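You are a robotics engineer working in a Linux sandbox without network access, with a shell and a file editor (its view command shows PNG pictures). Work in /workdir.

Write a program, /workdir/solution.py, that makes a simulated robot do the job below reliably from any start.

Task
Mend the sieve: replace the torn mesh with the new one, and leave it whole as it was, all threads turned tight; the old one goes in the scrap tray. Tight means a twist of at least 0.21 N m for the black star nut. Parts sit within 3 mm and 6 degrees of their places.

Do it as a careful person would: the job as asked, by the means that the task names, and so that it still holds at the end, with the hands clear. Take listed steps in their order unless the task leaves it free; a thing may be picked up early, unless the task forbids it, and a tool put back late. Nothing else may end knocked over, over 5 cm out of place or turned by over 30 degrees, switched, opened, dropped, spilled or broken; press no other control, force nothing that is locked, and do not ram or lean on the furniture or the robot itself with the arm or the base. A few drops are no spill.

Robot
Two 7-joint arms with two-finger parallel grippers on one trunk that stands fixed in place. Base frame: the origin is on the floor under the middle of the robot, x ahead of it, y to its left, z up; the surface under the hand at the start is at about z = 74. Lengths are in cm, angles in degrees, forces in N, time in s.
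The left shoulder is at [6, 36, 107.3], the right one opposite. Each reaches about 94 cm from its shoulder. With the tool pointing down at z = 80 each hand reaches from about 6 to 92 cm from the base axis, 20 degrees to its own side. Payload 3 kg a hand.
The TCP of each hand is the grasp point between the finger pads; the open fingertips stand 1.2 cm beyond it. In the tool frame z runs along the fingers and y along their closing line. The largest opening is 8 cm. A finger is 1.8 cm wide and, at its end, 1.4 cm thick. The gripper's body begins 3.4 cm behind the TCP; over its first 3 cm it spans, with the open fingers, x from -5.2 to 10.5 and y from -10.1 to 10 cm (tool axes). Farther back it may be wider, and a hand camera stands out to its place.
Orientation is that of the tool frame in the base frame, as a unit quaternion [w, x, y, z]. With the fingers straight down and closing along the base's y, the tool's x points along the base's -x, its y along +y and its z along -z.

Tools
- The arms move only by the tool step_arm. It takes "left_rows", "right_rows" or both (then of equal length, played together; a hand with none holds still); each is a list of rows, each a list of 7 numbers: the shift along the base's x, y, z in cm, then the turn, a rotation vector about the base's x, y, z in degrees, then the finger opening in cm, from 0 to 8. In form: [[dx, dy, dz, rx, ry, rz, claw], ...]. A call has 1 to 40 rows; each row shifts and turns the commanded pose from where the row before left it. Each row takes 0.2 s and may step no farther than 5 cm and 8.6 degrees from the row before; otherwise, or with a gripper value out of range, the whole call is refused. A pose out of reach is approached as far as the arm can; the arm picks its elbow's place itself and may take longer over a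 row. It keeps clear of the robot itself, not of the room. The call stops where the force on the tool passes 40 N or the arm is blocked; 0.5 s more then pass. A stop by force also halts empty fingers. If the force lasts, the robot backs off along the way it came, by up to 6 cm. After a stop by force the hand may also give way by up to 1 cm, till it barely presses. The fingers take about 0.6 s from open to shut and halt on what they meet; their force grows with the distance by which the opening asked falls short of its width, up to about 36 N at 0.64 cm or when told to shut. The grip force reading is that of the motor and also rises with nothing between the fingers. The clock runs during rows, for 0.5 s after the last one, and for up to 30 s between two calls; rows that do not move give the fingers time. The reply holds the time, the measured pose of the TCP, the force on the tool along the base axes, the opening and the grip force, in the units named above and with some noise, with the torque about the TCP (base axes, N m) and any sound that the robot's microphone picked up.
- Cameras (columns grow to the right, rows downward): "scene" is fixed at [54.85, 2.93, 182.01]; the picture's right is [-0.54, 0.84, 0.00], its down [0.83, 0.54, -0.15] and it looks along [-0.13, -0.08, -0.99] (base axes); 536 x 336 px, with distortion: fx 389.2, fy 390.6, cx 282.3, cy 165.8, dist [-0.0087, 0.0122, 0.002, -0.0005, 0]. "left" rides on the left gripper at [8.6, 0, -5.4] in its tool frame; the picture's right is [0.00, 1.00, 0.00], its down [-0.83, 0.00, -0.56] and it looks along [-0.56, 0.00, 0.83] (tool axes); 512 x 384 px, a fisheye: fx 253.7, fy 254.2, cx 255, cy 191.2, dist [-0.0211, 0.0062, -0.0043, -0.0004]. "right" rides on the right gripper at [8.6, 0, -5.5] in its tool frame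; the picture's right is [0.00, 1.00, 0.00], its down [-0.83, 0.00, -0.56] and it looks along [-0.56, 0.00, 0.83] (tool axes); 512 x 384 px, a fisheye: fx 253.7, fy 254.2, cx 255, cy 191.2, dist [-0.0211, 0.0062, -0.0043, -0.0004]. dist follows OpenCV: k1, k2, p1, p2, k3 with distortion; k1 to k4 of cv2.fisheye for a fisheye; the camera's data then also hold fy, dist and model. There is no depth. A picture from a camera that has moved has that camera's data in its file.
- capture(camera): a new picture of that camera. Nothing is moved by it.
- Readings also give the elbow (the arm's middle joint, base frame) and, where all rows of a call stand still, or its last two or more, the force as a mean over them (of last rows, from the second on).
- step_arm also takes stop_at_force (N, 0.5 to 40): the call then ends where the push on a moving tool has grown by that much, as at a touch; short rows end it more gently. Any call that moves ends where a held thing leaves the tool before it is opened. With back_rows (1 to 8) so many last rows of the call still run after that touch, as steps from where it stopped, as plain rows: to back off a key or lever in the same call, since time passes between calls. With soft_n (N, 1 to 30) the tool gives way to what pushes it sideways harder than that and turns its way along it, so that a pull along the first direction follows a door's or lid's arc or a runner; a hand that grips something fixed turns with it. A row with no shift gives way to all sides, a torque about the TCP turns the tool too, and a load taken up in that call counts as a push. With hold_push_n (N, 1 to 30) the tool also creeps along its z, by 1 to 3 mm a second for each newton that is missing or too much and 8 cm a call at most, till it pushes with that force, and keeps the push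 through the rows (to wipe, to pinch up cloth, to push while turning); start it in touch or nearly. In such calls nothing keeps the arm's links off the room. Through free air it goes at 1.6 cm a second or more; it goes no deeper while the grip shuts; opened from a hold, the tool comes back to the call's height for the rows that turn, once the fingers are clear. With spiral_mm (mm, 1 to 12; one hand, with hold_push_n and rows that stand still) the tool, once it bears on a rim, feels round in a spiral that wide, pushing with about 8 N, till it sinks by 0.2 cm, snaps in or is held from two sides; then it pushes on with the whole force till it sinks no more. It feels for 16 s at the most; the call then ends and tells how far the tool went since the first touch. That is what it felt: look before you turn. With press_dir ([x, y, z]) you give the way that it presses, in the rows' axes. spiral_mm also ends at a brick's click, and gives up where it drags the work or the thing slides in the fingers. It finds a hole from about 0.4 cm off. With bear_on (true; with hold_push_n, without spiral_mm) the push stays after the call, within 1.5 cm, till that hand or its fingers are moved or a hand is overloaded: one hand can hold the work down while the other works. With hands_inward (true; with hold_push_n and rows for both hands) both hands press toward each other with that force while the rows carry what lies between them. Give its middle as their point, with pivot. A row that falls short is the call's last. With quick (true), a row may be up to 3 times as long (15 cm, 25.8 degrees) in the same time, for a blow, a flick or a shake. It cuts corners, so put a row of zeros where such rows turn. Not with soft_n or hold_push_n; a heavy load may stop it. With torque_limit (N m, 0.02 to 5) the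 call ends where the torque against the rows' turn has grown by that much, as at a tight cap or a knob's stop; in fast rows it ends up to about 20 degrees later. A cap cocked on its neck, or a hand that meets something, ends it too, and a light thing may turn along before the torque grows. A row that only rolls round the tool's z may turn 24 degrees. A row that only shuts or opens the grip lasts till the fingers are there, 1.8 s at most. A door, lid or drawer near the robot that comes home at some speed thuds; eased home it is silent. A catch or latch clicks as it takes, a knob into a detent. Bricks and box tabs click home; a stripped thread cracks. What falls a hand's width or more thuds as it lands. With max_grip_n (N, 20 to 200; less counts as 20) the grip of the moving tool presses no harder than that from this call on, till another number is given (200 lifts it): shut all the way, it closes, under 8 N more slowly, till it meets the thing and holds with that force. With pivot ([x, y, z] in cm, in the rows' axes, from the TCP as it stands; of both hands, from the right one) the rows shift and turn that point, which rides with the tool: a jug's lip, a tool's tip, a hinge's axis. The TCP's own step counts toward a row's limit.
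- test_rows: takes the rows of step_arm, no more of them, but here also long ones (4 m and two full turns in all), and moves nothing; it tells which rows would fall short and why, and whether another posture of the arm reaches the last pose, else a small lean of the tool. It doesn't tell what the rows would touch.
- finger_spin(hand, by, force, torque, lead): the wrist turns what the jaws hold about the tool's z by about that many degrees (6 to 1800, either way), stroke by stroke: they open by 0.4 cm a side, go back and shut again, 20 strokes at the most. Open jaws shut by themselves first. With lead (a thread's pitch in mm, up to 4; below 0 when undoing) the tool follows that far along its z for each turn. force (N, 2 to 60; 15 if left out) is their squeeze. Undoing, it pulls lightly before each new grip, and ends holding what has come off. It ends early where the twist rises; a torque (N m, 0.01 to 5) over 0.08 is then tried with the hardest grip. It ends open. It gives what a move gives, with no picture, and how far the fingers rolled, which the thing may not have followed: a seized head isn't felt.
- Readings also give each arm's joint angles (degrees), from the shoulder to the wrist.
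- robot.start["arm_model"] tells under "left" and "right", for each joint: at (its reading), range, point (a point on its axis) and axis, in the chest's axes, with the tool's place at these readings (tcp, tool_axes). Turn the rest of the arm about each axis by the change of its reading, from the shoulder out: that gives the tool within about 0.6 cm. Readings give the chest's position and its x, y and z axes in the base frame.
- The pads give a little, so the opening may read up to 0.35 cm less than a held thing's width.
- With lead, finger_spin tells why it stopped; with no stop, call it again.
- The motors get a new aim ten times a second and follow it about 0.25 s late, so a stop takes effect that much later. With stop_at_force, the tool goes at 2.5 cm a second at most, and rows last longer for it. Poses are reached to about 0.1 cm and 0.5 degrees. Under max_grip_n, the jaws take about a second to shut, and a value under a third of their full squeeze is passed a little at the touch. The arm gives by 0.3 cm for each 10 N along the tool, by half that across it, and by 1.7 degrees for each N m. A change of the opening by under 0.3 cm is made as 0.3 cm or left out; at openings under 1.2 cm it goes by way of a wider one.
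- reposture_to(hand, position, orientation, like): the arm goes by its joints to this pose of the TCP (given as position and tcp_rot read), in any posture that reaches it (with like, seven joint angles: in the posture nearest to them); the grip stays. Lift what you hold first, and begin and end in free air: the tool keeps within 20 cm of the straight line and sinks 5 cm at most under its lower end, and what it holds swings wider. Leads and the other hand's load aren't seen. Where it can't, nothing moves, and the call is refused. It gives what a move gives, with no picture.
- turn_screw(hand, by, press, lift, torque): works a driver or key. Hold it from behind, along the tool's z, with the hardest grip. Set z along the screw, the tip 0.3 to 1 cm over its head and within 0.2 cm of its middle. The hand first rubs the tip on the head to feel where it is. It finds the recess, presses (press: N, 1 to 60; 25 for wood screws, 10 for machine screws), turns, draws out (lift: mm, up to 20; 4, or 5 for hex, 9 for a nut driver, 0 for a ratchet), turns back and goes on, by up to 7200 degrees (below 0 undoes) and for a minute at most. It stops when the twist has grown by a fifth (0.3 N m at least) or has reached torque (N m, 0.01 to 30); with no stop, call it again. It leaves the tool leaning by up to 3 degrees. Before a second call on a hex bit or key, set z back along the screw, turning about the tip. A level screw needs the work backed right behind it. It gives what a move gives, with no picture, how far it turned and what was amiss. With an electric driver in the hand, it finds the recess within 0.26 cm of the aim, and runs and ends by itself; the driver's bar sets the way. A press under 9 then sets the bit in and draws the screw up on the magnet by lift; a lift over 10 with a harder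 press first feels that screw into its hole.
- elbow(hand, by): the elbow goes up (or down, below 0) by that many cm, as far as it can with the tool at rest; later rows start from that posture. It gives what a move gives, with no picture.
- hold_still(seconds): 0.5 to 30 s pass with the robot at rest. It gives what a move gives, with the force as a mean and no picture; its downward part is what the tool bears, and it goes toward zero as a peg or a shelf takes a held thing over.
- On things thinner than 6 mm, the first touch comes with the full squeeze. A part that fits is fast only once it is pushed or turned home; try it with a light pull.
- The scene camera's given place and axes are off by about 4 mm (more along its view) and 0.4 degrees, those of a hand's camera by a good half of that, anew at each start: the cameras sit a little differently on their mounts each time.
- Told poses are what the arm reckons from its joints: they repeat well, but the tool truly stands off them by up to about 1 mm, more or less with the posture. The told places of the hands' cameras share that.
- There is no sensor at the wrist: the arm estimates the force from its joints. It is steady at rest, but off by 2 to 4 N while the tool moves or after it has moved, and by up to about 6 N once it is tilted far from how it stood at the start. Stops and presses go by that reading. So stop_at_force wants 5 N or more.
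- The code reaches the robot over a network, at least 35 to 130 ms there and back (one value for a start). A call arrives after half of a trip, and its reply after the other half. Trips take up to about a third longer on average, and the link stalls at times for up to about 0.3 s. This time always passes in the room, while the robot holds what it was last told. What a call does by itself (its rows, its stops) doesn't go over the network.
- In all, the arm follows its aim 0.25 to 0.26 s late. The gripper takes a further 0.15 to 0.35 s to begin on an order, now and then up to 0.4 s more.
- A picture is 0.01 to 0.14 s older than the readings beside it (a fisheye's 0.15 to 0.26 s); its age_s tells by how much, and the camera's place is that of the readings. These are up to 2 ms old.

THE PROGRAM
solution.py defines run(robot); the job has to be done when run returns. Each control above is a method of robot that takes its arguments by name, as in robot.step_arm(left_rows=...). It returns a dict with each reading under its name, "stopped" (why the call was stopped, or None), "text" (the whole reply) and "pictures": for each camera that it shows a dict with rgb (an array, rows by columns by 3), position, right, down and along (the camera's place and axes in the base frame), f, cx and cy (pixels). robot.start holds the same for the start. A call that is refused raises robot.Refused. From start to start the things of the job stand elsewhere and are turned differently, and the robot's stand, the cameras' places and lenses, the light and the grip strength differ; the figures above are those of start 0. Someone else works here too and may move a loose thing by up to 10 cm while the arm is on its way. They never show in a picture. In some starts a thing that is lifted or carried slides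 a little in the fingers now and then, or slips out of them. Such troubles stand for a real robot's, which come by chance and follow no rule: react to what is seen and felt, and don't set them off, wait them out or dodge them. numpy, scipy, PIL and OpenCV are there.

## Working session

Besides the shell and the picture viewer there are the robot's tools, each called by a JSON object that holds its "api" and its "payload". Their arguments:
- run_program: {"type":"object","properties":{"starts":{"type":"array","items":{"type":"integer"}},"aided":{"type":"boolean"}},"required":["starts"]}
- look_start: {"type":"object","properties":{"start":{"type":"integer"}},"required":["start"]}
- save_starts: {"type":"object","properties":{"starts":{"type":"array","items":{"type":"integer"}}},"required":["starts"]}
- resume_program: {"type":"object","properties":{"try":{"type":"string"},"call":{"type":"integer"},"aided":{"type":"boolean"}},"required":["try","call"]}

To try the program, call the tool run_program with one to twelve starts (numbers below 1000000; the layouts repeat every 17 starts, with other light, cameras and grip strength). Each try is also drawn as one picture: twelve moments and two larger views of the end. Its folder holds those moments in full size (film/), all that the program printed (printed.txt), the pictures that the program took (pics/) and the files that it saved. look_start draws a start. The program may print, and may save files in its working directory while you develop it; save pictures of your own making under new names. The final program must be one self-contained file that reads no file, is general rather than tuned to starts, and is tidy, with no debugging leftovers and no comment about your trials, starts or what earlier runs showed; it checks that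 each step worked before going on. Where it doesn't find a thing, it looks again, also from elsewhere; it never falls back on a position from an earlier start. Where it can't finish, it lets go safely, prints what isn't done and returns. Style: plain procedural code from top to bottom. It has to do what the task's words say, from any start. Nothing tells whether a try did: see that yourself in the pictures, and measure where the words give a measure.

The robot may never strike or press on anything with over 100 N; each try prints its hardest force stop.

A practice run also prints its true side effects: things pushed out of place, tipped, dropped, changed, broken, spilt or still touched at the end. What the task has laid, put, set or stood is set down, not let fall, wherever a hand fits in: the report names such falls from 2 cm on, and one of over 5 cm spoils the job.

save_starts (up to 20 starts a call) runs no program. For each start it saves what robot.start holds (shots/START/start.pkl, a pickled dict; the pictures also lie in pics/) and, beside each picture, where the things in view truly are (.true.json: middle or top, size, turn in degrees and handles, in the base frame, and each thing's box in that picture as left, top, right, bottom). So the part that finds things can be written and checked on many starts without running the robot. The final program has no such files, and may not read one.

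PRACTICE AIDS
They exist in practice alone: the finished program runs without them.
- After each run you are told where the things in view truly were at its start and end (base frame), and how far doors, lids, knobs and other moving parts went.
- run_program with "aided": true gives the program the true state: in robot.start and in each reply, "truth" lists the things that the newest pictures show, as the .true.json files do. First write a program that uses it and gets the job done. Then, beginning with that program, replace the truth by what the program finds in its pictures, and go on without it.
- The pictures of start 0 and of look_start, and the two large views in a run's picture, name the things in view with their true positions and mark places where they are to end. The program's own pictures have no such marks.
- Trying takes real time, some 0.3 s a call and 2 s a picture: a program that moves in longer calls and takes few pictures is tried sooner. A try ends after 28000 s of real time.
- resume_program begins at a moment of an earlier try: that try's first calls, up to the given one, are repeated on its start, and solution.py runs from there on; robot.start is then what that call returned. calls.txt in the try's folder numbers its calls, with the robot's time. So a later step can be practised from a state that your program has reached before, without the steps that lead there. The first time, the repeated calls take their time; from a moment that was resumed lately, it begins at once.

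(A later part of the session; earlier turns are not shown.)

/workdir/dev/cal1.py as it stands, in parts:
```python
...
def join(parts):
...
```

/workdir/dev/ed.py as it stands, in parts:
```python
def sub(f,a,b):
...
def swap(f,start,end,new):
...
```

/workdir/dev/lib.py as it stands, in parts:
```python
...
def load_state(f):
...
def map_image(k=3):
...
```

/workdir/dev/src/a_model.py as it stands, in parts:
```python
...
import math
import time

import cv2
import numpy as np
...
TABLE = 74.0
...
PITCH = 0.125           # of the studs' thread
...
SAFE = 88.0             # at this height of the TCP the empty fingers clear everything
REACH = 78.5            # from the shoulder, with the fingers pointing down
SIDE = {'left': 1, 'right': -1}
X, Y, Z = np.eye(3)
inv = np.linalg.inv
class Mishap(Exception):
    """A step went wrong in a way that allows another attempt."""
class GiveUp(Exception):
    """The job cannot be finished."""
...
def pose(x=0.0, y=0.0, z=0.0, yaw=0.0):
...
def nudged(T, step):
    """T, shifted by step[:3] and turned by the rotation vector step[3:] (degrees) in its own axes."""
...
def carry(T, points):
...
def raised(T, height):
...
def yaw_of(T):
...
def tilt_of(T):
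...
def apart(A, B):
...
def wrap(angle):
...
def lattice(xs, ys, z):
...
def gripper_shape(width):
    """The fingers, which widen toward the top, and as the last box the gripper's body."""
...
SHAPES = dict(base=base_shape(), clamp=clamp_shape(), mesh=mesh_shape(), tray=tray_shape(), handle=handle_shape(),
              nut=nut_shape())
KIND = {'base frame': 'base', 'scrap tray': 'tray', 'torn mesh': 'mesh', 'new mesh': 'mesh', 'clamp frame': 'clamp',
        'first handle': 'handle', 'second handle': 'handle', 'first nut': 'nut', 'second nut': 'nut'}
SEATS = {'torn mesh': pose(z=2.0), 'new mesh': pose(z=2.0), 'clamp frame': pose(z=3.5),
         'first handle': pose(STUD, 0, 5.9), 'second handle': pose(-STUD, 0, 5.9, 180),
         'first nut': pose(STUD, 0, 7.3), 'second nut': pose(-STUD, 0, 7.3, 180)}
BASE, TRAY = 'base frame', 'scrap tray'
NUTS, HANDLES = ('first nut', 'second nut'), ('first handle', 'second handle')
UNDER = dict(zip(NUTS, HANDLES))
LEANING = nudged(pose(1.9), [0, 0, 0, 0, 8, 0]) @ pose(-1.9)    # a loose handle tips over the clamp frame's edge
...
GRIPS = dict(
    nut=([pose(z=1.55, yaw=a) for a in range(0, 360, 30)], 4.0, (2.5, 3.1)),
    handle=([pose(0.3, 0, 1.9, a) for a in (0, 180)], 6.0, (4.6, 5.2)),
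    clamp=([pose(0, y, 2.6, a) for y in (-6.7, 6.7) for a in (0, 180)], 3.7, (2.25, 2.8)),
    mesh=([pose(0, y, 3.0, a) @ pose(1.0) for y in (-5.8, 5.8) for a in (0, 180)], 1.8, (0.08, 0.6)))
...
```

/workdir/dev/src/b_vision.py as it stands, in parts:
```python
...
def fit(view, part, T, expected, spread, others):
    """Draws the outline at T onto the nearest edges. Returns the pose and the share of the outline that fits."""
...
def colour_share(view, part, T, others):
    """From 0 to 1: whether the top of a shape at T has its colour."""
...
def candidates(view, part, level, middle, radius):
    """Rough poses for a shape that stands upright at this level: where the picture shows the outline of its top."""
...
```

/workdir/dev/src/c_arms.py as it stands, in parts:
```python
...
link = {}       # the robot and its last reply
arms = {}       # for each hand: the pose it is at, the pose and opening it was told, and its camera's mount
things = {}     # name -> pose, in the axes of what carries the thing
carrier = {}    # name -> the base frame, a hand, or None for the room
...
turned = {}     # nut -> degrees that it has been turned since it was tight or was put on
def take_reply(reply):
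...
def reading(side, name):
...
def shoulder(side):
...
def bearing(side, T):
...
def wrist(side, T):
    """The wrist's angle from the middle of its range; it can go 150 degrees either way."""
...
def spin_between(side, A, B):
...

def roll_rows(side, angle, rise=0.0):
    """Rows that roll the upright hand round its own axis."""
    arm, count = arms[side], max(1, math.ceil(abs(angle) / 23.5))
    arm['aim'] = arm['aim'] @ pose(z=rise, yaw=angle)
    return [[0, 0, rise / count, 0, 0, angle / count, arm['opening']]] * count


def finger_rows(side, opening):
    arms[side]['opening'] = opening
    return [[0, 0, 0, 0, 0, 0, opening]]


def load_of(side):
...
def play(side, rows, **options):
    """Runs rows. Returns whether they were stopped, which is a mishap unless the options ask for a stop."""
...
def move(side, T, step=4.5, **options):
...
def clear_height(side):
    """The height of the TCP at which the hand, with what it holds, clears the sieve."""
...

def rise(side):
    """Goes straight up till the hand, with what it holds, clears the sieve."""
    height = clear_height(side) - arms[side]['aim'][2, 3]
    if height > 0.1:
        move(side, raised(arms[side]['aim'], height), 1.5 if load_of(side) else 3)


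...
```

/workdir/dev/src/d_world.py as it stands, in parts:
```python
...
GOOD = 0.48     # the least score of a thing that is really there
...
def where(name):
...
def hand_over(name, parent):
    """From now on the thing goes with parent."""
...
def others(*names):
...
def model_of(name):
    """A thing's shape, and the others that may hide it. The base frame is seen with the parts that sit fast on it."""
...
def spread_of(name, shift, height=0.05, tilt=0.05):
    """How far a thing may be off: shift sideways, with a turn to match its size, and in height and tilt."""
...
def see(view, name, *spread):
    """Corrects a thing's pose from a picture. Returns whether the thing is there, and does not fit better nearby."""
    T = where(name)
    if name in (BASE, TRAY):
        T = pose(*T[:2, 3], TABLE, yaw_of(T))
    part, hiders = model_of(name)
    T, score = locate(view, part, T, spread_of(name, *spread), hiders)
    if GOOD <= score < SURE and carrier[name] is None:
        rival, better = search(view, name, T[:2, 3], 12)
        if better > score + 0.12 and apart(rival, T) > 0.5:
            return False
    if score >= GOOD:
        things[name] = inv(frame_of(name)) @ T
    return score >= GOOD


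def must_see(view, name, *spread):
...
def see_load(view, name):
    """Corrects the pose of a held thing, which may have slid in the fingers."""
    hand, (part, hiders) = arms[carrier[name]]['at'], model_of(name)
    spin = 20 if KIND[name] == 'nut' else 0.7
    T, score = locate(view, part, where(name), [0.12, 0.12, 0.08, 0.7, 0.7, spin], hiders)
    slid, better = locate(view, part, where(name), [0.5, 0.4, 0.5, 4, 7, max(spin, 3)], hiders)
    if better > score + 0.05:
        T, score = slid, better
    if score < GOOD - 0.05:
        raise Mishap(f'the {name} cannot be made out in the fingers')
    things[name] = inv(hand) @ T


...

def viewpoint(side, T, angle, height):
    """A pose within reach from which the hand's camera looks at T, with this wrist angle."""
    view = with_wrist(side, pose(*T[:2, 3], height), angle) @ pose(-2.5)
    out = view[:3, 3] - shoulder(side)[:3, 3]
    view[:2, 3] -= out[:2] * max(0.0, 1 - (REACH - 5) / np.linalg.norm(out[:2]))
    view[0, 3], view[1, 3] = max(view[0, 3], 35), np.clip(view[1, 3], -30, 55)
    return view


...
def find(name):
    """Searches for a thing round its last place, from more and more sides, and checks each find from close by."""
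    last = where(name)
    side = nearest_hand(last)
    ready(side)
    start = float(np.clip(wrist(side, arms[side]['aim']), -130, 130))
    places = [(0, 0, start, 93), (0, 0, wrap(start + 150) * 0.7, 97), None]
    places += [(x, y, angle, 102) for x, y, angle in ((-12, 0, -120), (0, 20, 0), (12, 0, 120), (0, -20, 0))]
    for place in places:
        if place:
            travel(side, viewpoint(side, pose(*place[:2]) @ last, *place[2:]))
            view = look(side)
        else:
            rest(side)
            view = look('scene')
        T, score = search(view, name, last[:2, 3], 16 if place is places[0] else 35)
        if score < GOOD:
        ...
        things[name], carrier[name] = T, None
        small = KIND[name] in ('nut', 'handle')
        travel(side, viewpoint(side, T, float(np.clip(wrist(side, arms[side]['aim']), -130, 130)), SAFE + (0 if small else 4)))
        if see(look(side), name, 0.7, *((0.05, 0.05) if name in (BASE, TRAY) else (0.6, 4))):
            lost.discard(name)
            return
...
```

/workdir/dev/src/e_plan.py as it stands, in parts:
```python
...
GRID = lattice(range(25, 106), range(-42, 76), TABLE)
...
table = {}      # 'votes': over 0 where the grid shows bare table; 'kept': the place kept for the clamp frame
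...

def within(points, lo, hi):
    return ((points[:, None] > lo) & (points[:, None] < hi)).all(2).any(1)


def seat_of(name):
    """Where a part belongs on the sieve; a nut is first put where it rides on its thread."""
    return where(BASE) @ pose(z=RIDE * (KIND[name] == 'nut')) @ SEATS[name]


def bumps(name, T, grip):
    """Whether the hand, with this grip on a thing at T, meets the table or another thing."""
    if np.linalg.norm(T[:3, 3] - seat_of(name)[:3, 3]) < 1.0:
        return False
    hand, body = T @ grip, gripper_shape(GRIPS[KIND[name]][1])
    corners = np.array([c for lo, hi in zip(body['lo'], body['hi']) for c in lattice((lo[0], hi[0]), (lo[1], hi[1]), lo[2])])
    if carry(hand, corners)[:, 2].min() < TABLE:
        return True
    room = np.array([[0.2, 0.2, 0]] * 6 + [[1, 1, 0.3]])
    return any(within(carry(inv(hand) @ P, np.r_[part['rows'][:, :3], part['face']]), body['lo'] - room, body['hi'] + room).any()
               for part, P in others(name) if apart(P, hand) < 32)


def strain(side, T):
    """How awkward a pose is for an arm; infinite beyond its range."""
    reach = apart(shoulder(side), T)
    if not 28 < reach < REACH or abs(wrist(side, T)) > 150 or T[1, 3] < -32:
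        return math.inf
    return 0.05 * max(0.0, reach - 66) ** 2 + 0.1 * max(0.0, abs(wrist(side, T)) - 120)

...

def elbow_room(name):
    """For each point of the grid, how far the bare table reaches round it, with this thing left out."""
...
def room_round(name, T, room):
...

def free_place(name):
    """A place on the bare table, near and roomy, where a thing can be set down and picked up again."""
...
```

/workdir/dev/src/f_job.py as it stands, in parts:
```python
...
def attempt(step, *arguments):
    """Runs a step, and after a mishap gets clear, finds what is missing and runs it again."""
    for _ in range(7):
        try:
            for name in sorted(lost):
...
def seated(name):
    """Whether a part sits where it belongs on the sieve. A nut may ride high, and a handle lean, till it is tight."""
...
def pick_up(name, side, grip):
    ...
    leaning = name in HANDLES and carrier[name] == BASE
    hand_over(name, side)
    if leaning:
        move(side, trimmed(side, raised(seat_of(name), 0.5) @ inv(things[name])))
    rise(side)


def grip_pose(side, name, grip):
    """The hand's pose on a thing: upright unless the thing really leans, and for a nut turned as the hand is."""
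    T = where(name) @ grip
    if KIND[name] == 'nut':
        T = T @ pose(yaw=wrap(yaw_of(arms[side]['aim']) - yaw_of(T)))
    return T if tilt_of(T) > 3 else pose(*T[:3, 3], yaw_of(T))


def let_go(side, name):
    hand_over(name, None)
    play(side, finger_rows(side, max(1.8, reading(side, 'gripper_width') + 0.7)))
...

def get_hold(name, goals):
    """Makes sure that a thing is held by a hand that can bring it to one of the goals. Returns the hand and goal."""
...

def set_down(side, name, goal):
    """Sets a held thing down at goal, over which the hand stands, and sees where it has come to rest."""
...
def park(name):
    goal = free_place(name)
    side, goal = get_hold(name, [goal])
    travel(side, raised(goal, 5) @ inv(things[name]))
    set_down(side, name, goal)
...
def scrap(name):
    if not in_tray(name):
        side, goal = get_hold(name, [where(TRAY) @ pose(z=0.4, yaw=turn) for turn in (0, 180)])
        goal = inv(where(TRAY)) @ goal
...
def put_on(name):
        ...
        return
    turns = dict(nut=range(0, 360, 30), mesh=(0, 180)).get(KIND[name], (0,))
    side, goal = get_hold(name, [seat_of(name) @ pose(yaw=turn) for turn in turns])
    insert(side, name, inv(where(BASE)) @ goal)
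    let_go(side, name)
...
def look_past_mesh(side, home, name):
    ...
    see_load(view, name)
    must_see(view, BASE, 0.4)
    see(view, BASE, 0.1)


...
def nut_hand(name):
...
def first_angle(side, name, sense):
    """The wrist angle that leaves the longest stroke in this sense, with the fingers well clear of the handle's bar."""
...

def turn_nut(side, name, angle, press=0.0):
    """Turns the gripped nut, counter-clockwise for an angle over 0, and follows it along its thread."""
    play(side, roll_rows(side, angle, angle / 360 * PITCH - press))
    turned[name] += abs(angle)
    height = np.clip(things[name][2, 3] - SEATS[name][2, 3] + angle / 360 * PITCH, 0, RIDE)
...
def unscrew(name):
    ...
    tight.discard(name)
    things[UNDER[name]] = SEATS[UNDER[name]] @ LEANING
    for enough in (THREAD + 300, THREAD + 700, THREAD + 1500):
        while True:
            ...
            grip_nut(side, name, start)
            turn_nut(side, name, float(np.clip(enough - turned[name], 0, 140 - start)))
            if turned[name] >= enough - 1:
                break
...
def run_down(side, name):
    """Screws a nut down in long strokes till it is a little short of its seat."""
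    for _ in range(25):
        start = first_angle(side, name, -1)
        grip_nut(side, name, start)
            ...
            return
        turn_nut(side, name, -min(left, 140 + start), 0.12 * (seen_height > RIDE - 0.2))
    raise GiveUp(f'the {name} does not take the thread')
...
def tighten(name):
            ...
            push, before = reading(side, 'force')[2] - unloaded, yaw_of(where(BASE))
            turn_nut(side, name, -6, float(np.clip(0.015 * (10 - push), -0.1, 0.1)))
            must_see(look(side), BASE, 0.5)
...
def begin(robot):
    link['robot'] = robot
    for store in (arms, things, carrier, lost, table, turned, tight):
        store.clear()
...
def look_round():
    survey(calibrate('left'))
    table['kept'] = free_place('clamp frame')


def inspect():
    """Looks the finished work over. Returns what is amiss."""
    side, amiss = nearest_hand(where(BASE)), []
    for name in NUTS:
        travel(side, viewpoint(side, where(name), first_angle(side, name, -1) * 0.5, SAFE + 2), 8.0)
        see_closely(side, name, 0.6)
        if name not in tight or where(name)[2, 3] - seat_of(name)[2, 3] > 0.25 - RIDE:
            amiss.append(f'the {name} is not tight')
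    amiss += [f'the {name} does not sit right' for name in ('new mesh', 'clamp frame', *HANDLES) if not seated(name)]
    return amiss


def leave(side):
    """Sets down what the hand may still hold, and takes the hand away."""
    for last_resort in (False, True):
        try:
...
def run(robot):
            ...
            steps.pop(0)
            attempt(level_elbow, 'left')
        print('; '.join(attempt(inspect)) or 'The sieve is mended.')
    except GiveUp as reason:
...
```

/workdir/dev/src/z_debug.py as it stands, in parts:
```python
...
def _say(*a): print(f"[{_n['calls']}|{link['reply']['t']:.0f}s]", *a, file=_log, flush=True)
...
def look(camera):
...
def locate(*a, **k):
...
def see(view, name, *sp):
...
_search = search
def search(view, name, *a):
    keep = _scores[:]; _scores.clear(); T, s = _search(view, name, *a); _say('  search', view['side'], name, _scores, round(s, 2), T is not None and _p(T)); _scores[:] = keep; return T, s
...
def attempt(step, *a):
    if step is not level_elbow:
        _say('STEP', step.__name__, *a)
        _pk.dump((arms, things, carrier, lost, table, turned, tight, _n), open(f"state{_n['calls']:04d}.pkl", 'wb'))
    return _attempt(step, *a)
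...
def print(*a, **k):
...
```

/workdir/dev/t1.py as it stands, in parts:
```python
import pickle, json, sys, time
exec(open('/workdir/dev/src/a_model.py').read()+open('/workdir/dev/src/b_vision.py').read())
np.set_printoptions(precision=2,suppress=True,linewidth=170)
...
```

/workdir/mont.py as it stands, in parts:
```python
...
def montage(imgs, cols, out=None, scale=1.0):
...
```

View /workdir/view/a.png

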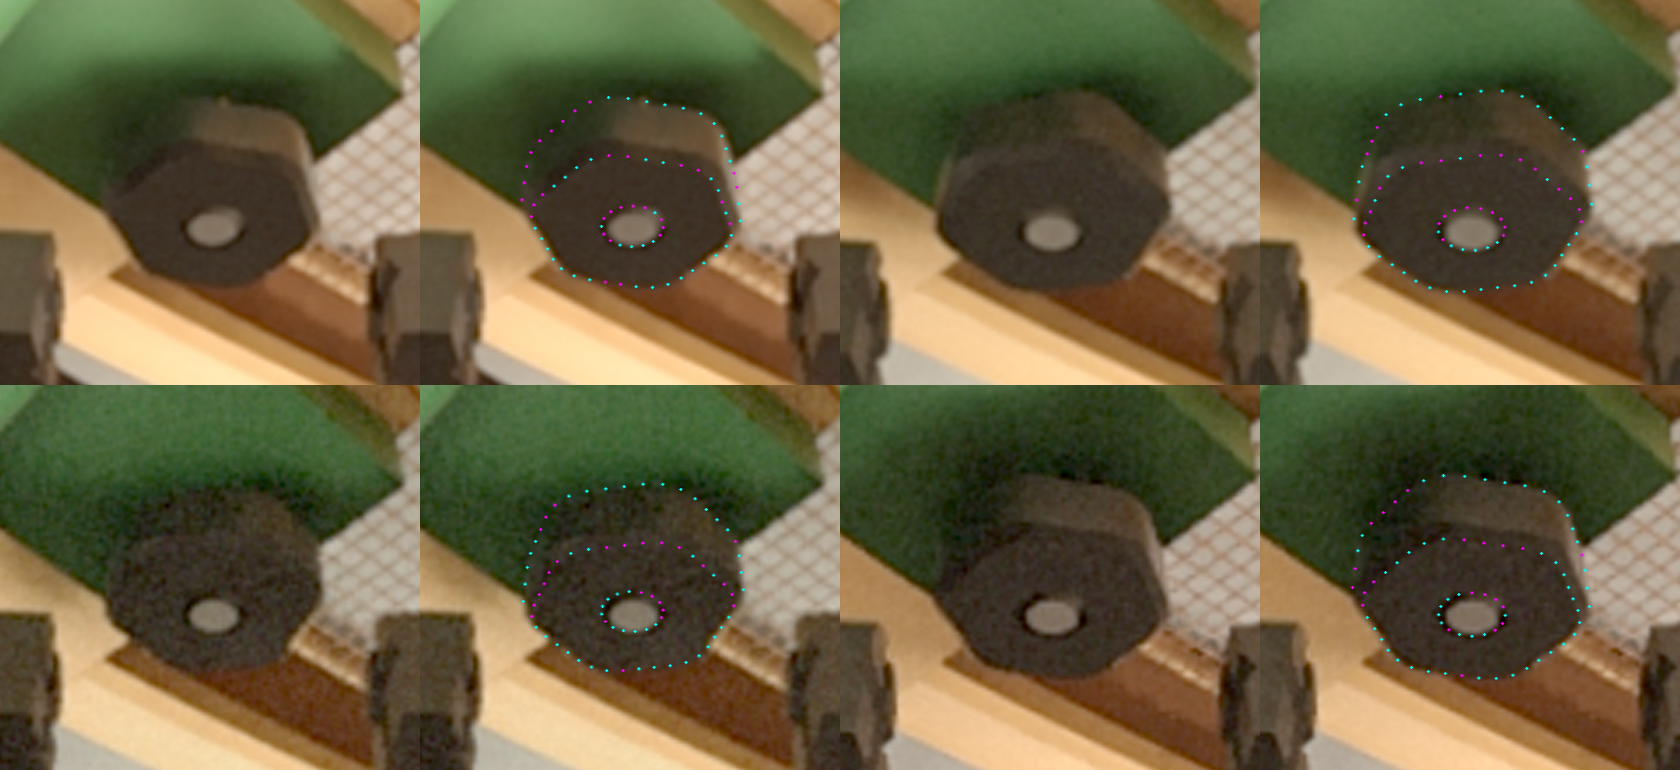

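```bash
cd /workdir && cp -r dev/src dev/src_017 && cat > /tmp/e1.py <<'EOF'
exec(open('dev/ed.py').read())
# ---- arms
sub('a_model.py', "SIDE = {'left': 1, 'right': -1}\n", "UPPER_ARM, FOREARM, HAND = 32.66, 39.28, 20.7\nSIDE = {'left': 1, 'right': -1}\n")
swap('c_arms.py', "def roll_rows(", "def finger_rows(", '''def roll_rows(side, angle, shift=(0, 0, 0)):
    """Rows that roll the upright hand round its own axis."""
    arm, count = arms[side], max(1, math.ceil(abs(angle) / 23.5))
    arm['aim'] = pose(*shift) @ arm['aim'] @ pose(yaw=angle)
    return [[*np.divide(shift, count), 0, 0, angle / count, arm['opening']]] * count


''')
swap('c_arms.py', "def rise(side):", None, '''def rise(side, more=0.0):
    """Goes straight up till the hand, with what it holds, clears the sieve."""
    height = clear_height(side) + more - arms[side]['aim'][2, 3]
    if height > 0.1:
        move(side, raised(arms[side]['aim'], height), 1.5 if load_of(side) else 3)


def posture(side, T):
    """The joint angles that bring the upright hand to T with the elbow on top."""
    out, up = apart(shoulder(side), T) - 8.8, T[2, 3] + HAND - 107.3
    a, b, c = UPPER_ARM, FOREARM, math.hypot(out, up)
    cosines = np.array([(a * a + c * c - b * b) / (2 * a * c), (a * a + b * b - c * c) / (2 * a * b)])
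    at_shoulder, at_elbow = np.degrees(np.arccos(np.clip(cosines, -1, 1)))
    lift, bend = 75.4 - math.degrees(math.atan2(up, out)) - at_shoulder, 206.7 - at_elbow
    return [-SIDE[side] * bearing(side, T), lift, 0, bend, 0, 180 - lift - bend, SIDE[side] * wrist(side, T) - 45]


def swing(side, T):
    """Goes to T, or over it, by the joints. This brings the elbow back on top, but the hand may sink by 5 cm."""
    rise(side, 5)
    T = raised(T, max(0.0, clear_height(side) + 5 - T[2, 3]))
    x, y, z, w = Rotation.from_matrix(T[:3, :3] @ np.diag([-1, 1, -1])).as_quat()
    try:
        take_reply(link['robot'].reposture_to(hand=side, position=T[:3, 3].tolist(), orientation=[w, x, y, z],
                                              like=posture(side, T)))
        arms[side]['aim'] = arms[side]['at']
    except link['robot'].Refused:
        pass
    move(side, T)


def crooked(side):
    """Whether long rolls of the wrist have dragged the elbow aside."""
    return abs(reading(side, 'joint angles')[2]) > 50


def resting(side):
    return pose(31, 32 * SIDE[side], 120)


def at_rest(side):
    return np.linalg.norm(arms[side]['aim'][:3, 3] - resting(side)[:3, 3]) < 1


def rest(side):
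    if not at_rest(side):
        swing(side, resting(side))


def travel(side, T, opening=None):
    """Up, across and down to T, with the other arm out of the way."""
    rest('right' if side == 'left' else 'left')
    rise(side)
    if opening is not None:
        arms[side]['opening'] = opening
    step = 3 if load_of(side) else 4.5
    if not (at_rest(side) or crooked(side)):
        move(side, raised(T, max(0.0, clear_height(side) - T[2, 3])), step)
    if at_rest(side) or crooked(side):
        swing(side, T)
    move(side, T, step)


''')
# ---- world
sub('d_world.py', '''    T, score = locate(view, part, T, spread_of(name, *spread), hiders)
    if GOOD <= score''', '''    T, score = locate(view, part, T, spread_of(name, *spread), hiders)
    if KIND[name] == 'nut' and carrier[name] == BASE:
        score += 0.12       # its own shadow hides a part of its outline
    if GOOD <= score''')
swap('d_world.py', "    T, score = locate(view, part, where(name), [0.12", "    if score < GOOD - 0.05", '''    spreads = np.array([[0.12, 0.12, 0.08, 0.7, 0.7, spin], [0.5, 0.4, 0.5, 4, 7, max(spin, 3)]])
    T, score = fit(view, part, where(name), where(name), spreads[0], hiders)
    for spread in spreads:
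        slid, better = locate(view, part, where(name), spread, hiders)
        if better > score + 0.05:
            T, score = slid, better
''')
swap('d_world.py', "def search(view", "def viewpoint(", '''def within(points, lo, hi):
    return ((points[:, None] > lo) & (points[:, None] < hi)).all(2).any(1)


def possible(name, T):
    """Whether a part at T stays out of the table and out of the other things."""
    points = carry(T, SHAPES[KIND[name]]['rows'][:, :3])
    inside = sum(within(carry(inv(P), points), part['lo'] + 0.5, part['hi'] - 0.5).sum() for part, P in others(name))
    return points[:, 2].min() > TABLE - 1.0 and inside < 0.02 * len(points)


def search(view, name, middle, radius, tilt=6.0):
    """The likeliest pose in a picture of a thing that may be anywhere within radius of middle, and its score."""
    part, hiders = model_of(name)
    flat = name in (BASE, TRAY)
    levels = (0.0,) if flat else (0.6, 2.2, 3.8) if KIND[name] == 'mesh' else (0.4, 2.2, 3.8, 6.0, 8.0)
    found = [c for level in levels for c in candidates(view, part, TABLE + level, middle, radius)]
    twins = [where(other) for other in things if other != name and KIND[other] == KIND[name] and other not in lost]
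    found = [T for _, T in sorted(found, key=lambda c: -c[0])
             if all(apart(T, twin) > 1.7 * part['hi'][:, 1].max() for twin in twins)]
    spread = spread_of(name, 0.5, *((0.3, 0.4) if flat else (0.7, tilt)))
    hiders = [] if name == BASE else hiders
    fits = [locate(view, part, T, spread, hiders) for T in found[:4 if flat else 10]]
    fits = [(T, score * colour_share(view, part, T, hiders)) for T, score in fits if flat or possible(name, T)]
    return max(fits, key=lambda found: found[1], default=(None, 0.0))


''')
sub('d_world.py', '''        small = KIND[name] in ('nut', 'handle')
        travel(side, viewpoint(side, T, float(np.clip(wrist(side, arms[side]['aim']), -130, 130)), SAFE + (0 if small else 4)))
''', '''        angle = wrist(side, arms[side]['aim'])
        height = SAFE + (0 if KIND[name] in ('nut', 'handle') else 4)
        travel(side, viewpoint(side, T, angle - math.copysign(60, angle), height))
''')
# ---- plan
swap('e_plan.py', "def within(points", "def seat_of(", "")
swap('e_plan.py', "def bumps(", "def elbow_room(", '''def goals_of(name):
    """The poses in which a part may end."""
    if name == 'torn mesh':
        return [where(TRAY) @ pose(z=0.4, yaw=turn) for turn in (0, 180)]
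    turns = dict(nut=range(0, 360, 30), mesh=(0, 180)).get(KIND[name], (0,))
    return [seat_of(name) @ pose(yaw=turn) for turn in turns]


def bumps(name, T, grip, caution=1):
    """Whether the hand, with this grip on a thing at T, meets the table or another thing."""
    if KIND[name] != 'nut' and np.linalg.norm(T[:3, 3] - seat_of(name)[:3, 3]) < 1.0 and tilt_of(grip) < 3:
        return False
    hand, body = T @ grip, gripper_shape(GRIPS[KIND[name]][1])
    room = caution * np.array([[0.2, 0.2, 0]] * 6 + [[1, 1, 0.3]])
    lo, hi = body['lo'] - room, body['hi'] + room
    corners = np.vstack([lattice((a[0], b[0]), (a[1], b[1]), a[2]) for a, b in zip(body['lo'], body['hi'])])
    return carry(hand, corners)[:, 2].min() < TABLE or any(
        within(carry(inv(hand) @ P, np.r_[part['rows'][:, :3], part['face']]), lo, hi).any()
        for part, P in others(name) if apart(P, hand) < 32)


def strain(side, T):
    """How awkward a pose is for an arm; infinite beyond its range."""
    reach, angle, y = apart(shoulder(side), T @ pose(z=HAND)), abs(wrist(side, T)), T[1, 3]
    if not 28 < reach < REACH or angle > 150 or y < -40:
        return math.inf
    return 0.05 * max(0.0, reach - 66) ** 2 + 0.1 * max(0.0, angle - 110) + max(0.0, -30 - y) + 0.5 * tilt_of(T)


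def leaning_grips(kind):
    """Grips with a leaning hand, for a part that lies too far out or too near the sieve."""
    return [nudged(raised(grip, 0.2), [0, 0, 0, *lean, 0]) for grip in GRIPS[kind][0] for angle in (10, 16, 22)
            for lean in ((0, angle), (0, -angle), (np.sign(inv(grip)[1, 3].round()) * angle, 0))]


def holds(name, T, grips=(), caution=1):
    """The ways to take a part that lies at T, as (cost, hand, grip). After mishaps, others get their chance."""
    found = [(strain(side, T @ grip) + 0.005 * abs(spin_between(side, arms[side]['aim'], T @ grip))
              + 8 * (side == 'right') + np.random.uniform(0, 2 * link['mishaps']), side, grip)
             for grip in [*GRIPS[KIND[name]][0], *grips] for side in SIDE]
    return [hold for hold in found if hold[0] < math.inf and not bumps(name, T, hold[2], caution)]


def holds_now(name, *more):
    """The ways to take a part where it is. What is held keeps its hand and grip."""
    return [(0, carrier[name], inv(things[name]))] if carrier[name] in SIDE else holds(name, where(name), *more)


def plan(name, T, ways, goals):
    """The hand, grip and goal that best bring a part from T to one of the goals, or None."""
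    options = [(cost + strain(side, goal @ grip) + 0.01 * abs(spin_between(side, T @ grip, goal @ grip)),
                side, grip, goal) for cost, side, grip in ways for goal in goals]
    return next((option[1:] for option in sorted(options, key=lambda option: option[0])
                 if option[0] < math.inf and not bumps(name, option[3], option[2])), None)


''')
swap('e_plan.py', "def free_place(", None, '''def places(name, side):
    """Yields places on the bare table, the handiest first, each as the poses in which a part fits there."""
    room, now = elbow_room(name), where(name)
    half = min(SHAPES[KIND[name]]['hi'].max(0)[:2])
    reach = np.linalg.norm(GRID[:, :2] - shoulder(side)[:2, 3], axis=1)
    from_sieve = np.linalg.norm(np.maximum(abs(carry(inv(where(BASE)), GRID))[:, :2] - (15, 8), 0), axis=1)
    cost = 0.15 * np.linalg.norm(GRID[:, :2] - now[:2, 3], axis=1) + np.maximum(0, abs(reach - 57) - 11)
    cost += 1.5 * np.maximum(0, 13 - from_sieve)        # the gripper's body needs room beside the sieve
    ranked = sorted((cost[i] + more, margin, i) for margin, more in ((5, 0), (3.5, 3), (2.5, 9), (1.5, 25))
                    for i in np.flatnonzero((reach < REACH + half) & (room.ravel() > margin + half))[::2])
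    for _, margin, i in ranked:
        goals = [pose(*GRID[i], yaw_of(now) + turn) for turn in range(0, 360, 15 if half > 5 else 45)]
        yield [goal for goal in goals if room_round(name, goal, room) > margin]


def free_place(name):
    """The hand, grip and goal for setting a part aside, such that it can be taken from there to where it ends."""
    leaning = leaning_grips(KIND[name])
    ways = holds_now(name) or holds_now(name, leaning) or holds_now(name, leaning, -1)
    if not ways:
        raise GiveUp(f'the {name} lies where it cannot be gripped')
    side = min(ways, key=lambda way: way[0])[1]
    for goals in islice((goals for goals in places(name, side) if plan(name, where(name), ways, goals)), 100):
        goals = [goal for goal in goals if plan(name, goal, holds(name, goal), goals_of(name))]
        choice = plan(name, where(name), ways, goals)
        if choice:
            return choice
    raise GiveUp(f'there is no room for the {name}')


''')
sub('a_model.py', "import time\n", "import time\nfrom itertools import islice\n")
# ---- job
sub('f_job.py', '''    for _ in range(7):
        try:''', '''    for link['mishaps'] in range(8):
        try:''')
sub('f_job.py', '''    hand_over(name, side)
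    if leaning:''', '''    hand_over(name, side)
    askew = math.degrees(math.atan2(things[name][1, 2], things[name][2, 2]))
    things[name] = nudged(pose(), [0, 0, 0, askew, 0, 0]) @ things[name]       # the pads square the part up
    if leaning:''')
swap('f_job.py', "def grip_pose(", "def let_go(", '''def grip_pose(side, name, grip):
    """The hand's pose on a thing: upright unless it really leans, and for a nut turned as the hand is."""
    T = where(name)
    if KIND[name] == 'nut':
        T = T @ pose(yaw=wrap(yaw_of(arms[side]['aim']) - yaw_of(T @ grip)))
    T = T @ grip
    return T if tilt_of(T) > 3 else pose(*T[:3, 3], yaw_of(T))


''')
swap('f_job.py', "def get_hold(", "def set_down(", '''def get_hold(name):
    """Makes sure that a part is held by a hand that can bring it to where it ends. Returns the hand and the goal."""
    choice = plan(name, where(name), holds_now(name), goals_of(name))
    if not choice:
        park(name)
        raise Mishap(f'the {name} needed another grip')
    side, grip, goal = choice
    if carrier[name] != side:
        pick_up(name, side, grip)
    return side, goal


''')
sub('f_job.py', '''    goal = free_place(name)
    side, goal = get_hold(name, [goal])
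''', '''    side, grip, goal = free_place(name)
    if carrier[name] != side:
        pick_up(name, side, grip)
''')
sub('f_job.py', "get_hold(name, [where(TRAY) @ pose(z=0.4, yaw=turn) for turn in (0, 180)])", "get_hold(name)")
sub('f_job.py', '''    turns = dict(nut=range(0, 360, 30), mesh=(0, 180)).get(KIND[name], (0,))
    side, goal = get_hold(name, [seat_of(name) @ pose(yaw=turn) for turn in turns])
''', '''    side, goal = get_hold(name)
''')
sub('f_job.py', "    must_see(view, BASE, 0.4)\n    see(view, BASE, 0.1)\n", "    must_see(view, BASE, 0.4)\n")
swap('f_job.py', "def turn_nut(", "    turned[name] += abs", '''def turn_nut(side, name, angle, place, press=0.0):
    """Turns the gripped nut, counter-clockwise for an angle over 0, and follows it along its thread.

    Each stroke also draws the nut a little toward place, or the loose sieve would creep away.
    """
    back = np.clip(0.6 * (place - where(name))[:2, 3], -0.2, 0.2)
    play(side, roll_rows(side, angle, (*back, angle / 360 * PITCH - press)))
''')
sub('f_job.py', "    things[UNDER[name]] = SEATS[UNDER[name]] @ LEANING\n", "    things[UNDER[name]], place = SEATS[UNDER[name]] @ LEANING, where(name)\n")
sub('f_job.py', "0, 140 - start)))\n", "0, 140 - start)), place)\n")
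sub('f_job.py', '''    for _ in range(25):
        start = first_angle(side, name, -1)''', '''    place = where(name)
    for _ in range(25):
        start = first_angle(side, name, -1)''')
sub('f_job.py', "-min(left, 140 + start), 0.12 *", "-min(left, 140 + start), place, 0.12 *")
sub('f_job.py', "turn_nut(side, name, -6, float(", "turn_nut(side, name, -6, where(name), float(")
sub('f_job.py', "    link['robot'] = robot\n", "    link.update(robot=robot, mishaps=0)\n")
sub('f_job.py', "    table['kept'] = free_place('clamp frame')\n", "    table['kept'] = free_place('clamp frame')[2]\n")
sub('f_job.py', "            attempt(level_elbow, 'left')\n", "")
swap('f_job.py', "def inspect(", "def leave(", '''def inspect():
    """Looks the finished sieve over from both ends. Returns what is amiss."""
    for name in NUTS:
        side = nut_hand(name)
        travel(side, viewpoint(side, where(name), first_angle(side, name, -1) * 0.5, SAFE + 2), 8.0)
        view = look(side)
        must_see(view, BASE, 0.6)
        for part in ('clamp frame', UNDER[name], name):
            must_see(view, part, 0.15, 0.15, 1.0)
    high = [name for name in NUTS if (inv(where(BASE) @ SEATS[name]) @ where(name))[2, 3] > 0.25]
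    return [f'The {name} does not sit right.' for name in SEATS
            if name != 'torn mesh' and (name in high or not seated(name))]


''')
sub('f_job.py', "print('; '.join(attempt(inspect))", "print(' '.join(attempt(inspect))")
sub('z_debug.py', '''    if step is not level_elbow:
        _say('STEP', step.__name__, *a)
        _pk.dump(''', '''    if True:
        _say('STEP', step.__name__, *a)
        _pk.dump(''')
EOF
python /tmp/e1.py && ./mk.sh && sed -i "s/store.clear(); store.update(new)\ndef pic/X/" dev/lib.py && cat > dev/t9.py <<'EOF'
exec(open('/workdir/dev/lib.py').read())
ims=[]; link['mishaps']=0
for d in sorted(glob.glob('/workdir/runs/017_start*'))+sorted(glob.glob('/workdir/runs/015_start[78]')):
    fs=sorted(glob.glob(d+'/state*.pkl')); load_state(fs[1]); table.pop('kept',None); t0=time.time(); out=[]
    try:
        table['kept']=free_place('clamp frame')[2]
        for n in (*NUTS,*HANDLES,'clamp frame'):
            s,g,T=free_place(n); things[n],carrier[n]=T,None; out.append((s[0],round(apart(shoulder(s),T@g)),round(wrist(s,T@g))))
        c=[plan(n,where(n),holds_now(n),goals_of(n)) for n in ('torn mesh','new mesh')]
        print(d[-8:],out,[x and x[0] for x in c],round(time.time()-t0,1))
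    except GiveUp as e: print(d,e)
    ims.append(map_image(3))
montage(ims,4,'/workdir/view/a.png')
EOF
python dev/t9.py
```

```text
1479 solution.py
_start10 [('l', 62, -98), ('l', 68, -83), ('l', 74, -136), ('l', 77, 84), ('l', 61, -18)] ['left', 'left'] 0.6
_start11 [('l', 47, -69), ('l', 54, -57), ('l', 73, -78), ('l', 77, 10), ('l', 67, -11)] ['left', 'left'] 0.9
_start16 [('l', 69, -70), ('l', 62, -96), ('l', 71, -139), ('l', 75, -33), ('l', 72, -1)] ['left', 'left'] 0.8
7_start2 [('l', 59, -16), ('l', 66, -43), ('l', 46, 70), ('l', 53, 83), ('l', 74, -35)] ['left', 'left'] 0.8
7_start3 [('l', 55, -66), ('l', 50, 36), ('l', 41, -11), ('r', 74, 94), ('l', 74, -4)] ['left', 'left'] 0.8
7_start4 [('l', 56, -104), ('l', 64, -86), ('l', 76, -131), ('l', 75, 41), ('l', 70, -22)] ['left', 'left'] 0.4
7_start6 [('l', 45, 41), ('l', 48, -42), ('l', 77, -68), ('l', 71, 48), ('l', 70, -2)] ['left', 'left'] 0.7
7_start9 [('l', 62, -88), ('l', 55, -73), ('l', 69, -53), ('l', 51, 98), ('l', 76, -10)] ['left', 'left'] 0.5
5_start7 [('l', 53, -47), ('l', 60, -73), ('r', 45, 19), ('l', 67, 108), ('l', 75, -85)] ['left', 'left'] 0.8
5_start8 [('l', 44, -52), ('l', 63, -77), ('l', 46, 51), ('l', 68, 80), ('l', 77, -51)] ['left', 'left'] 0.8
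```

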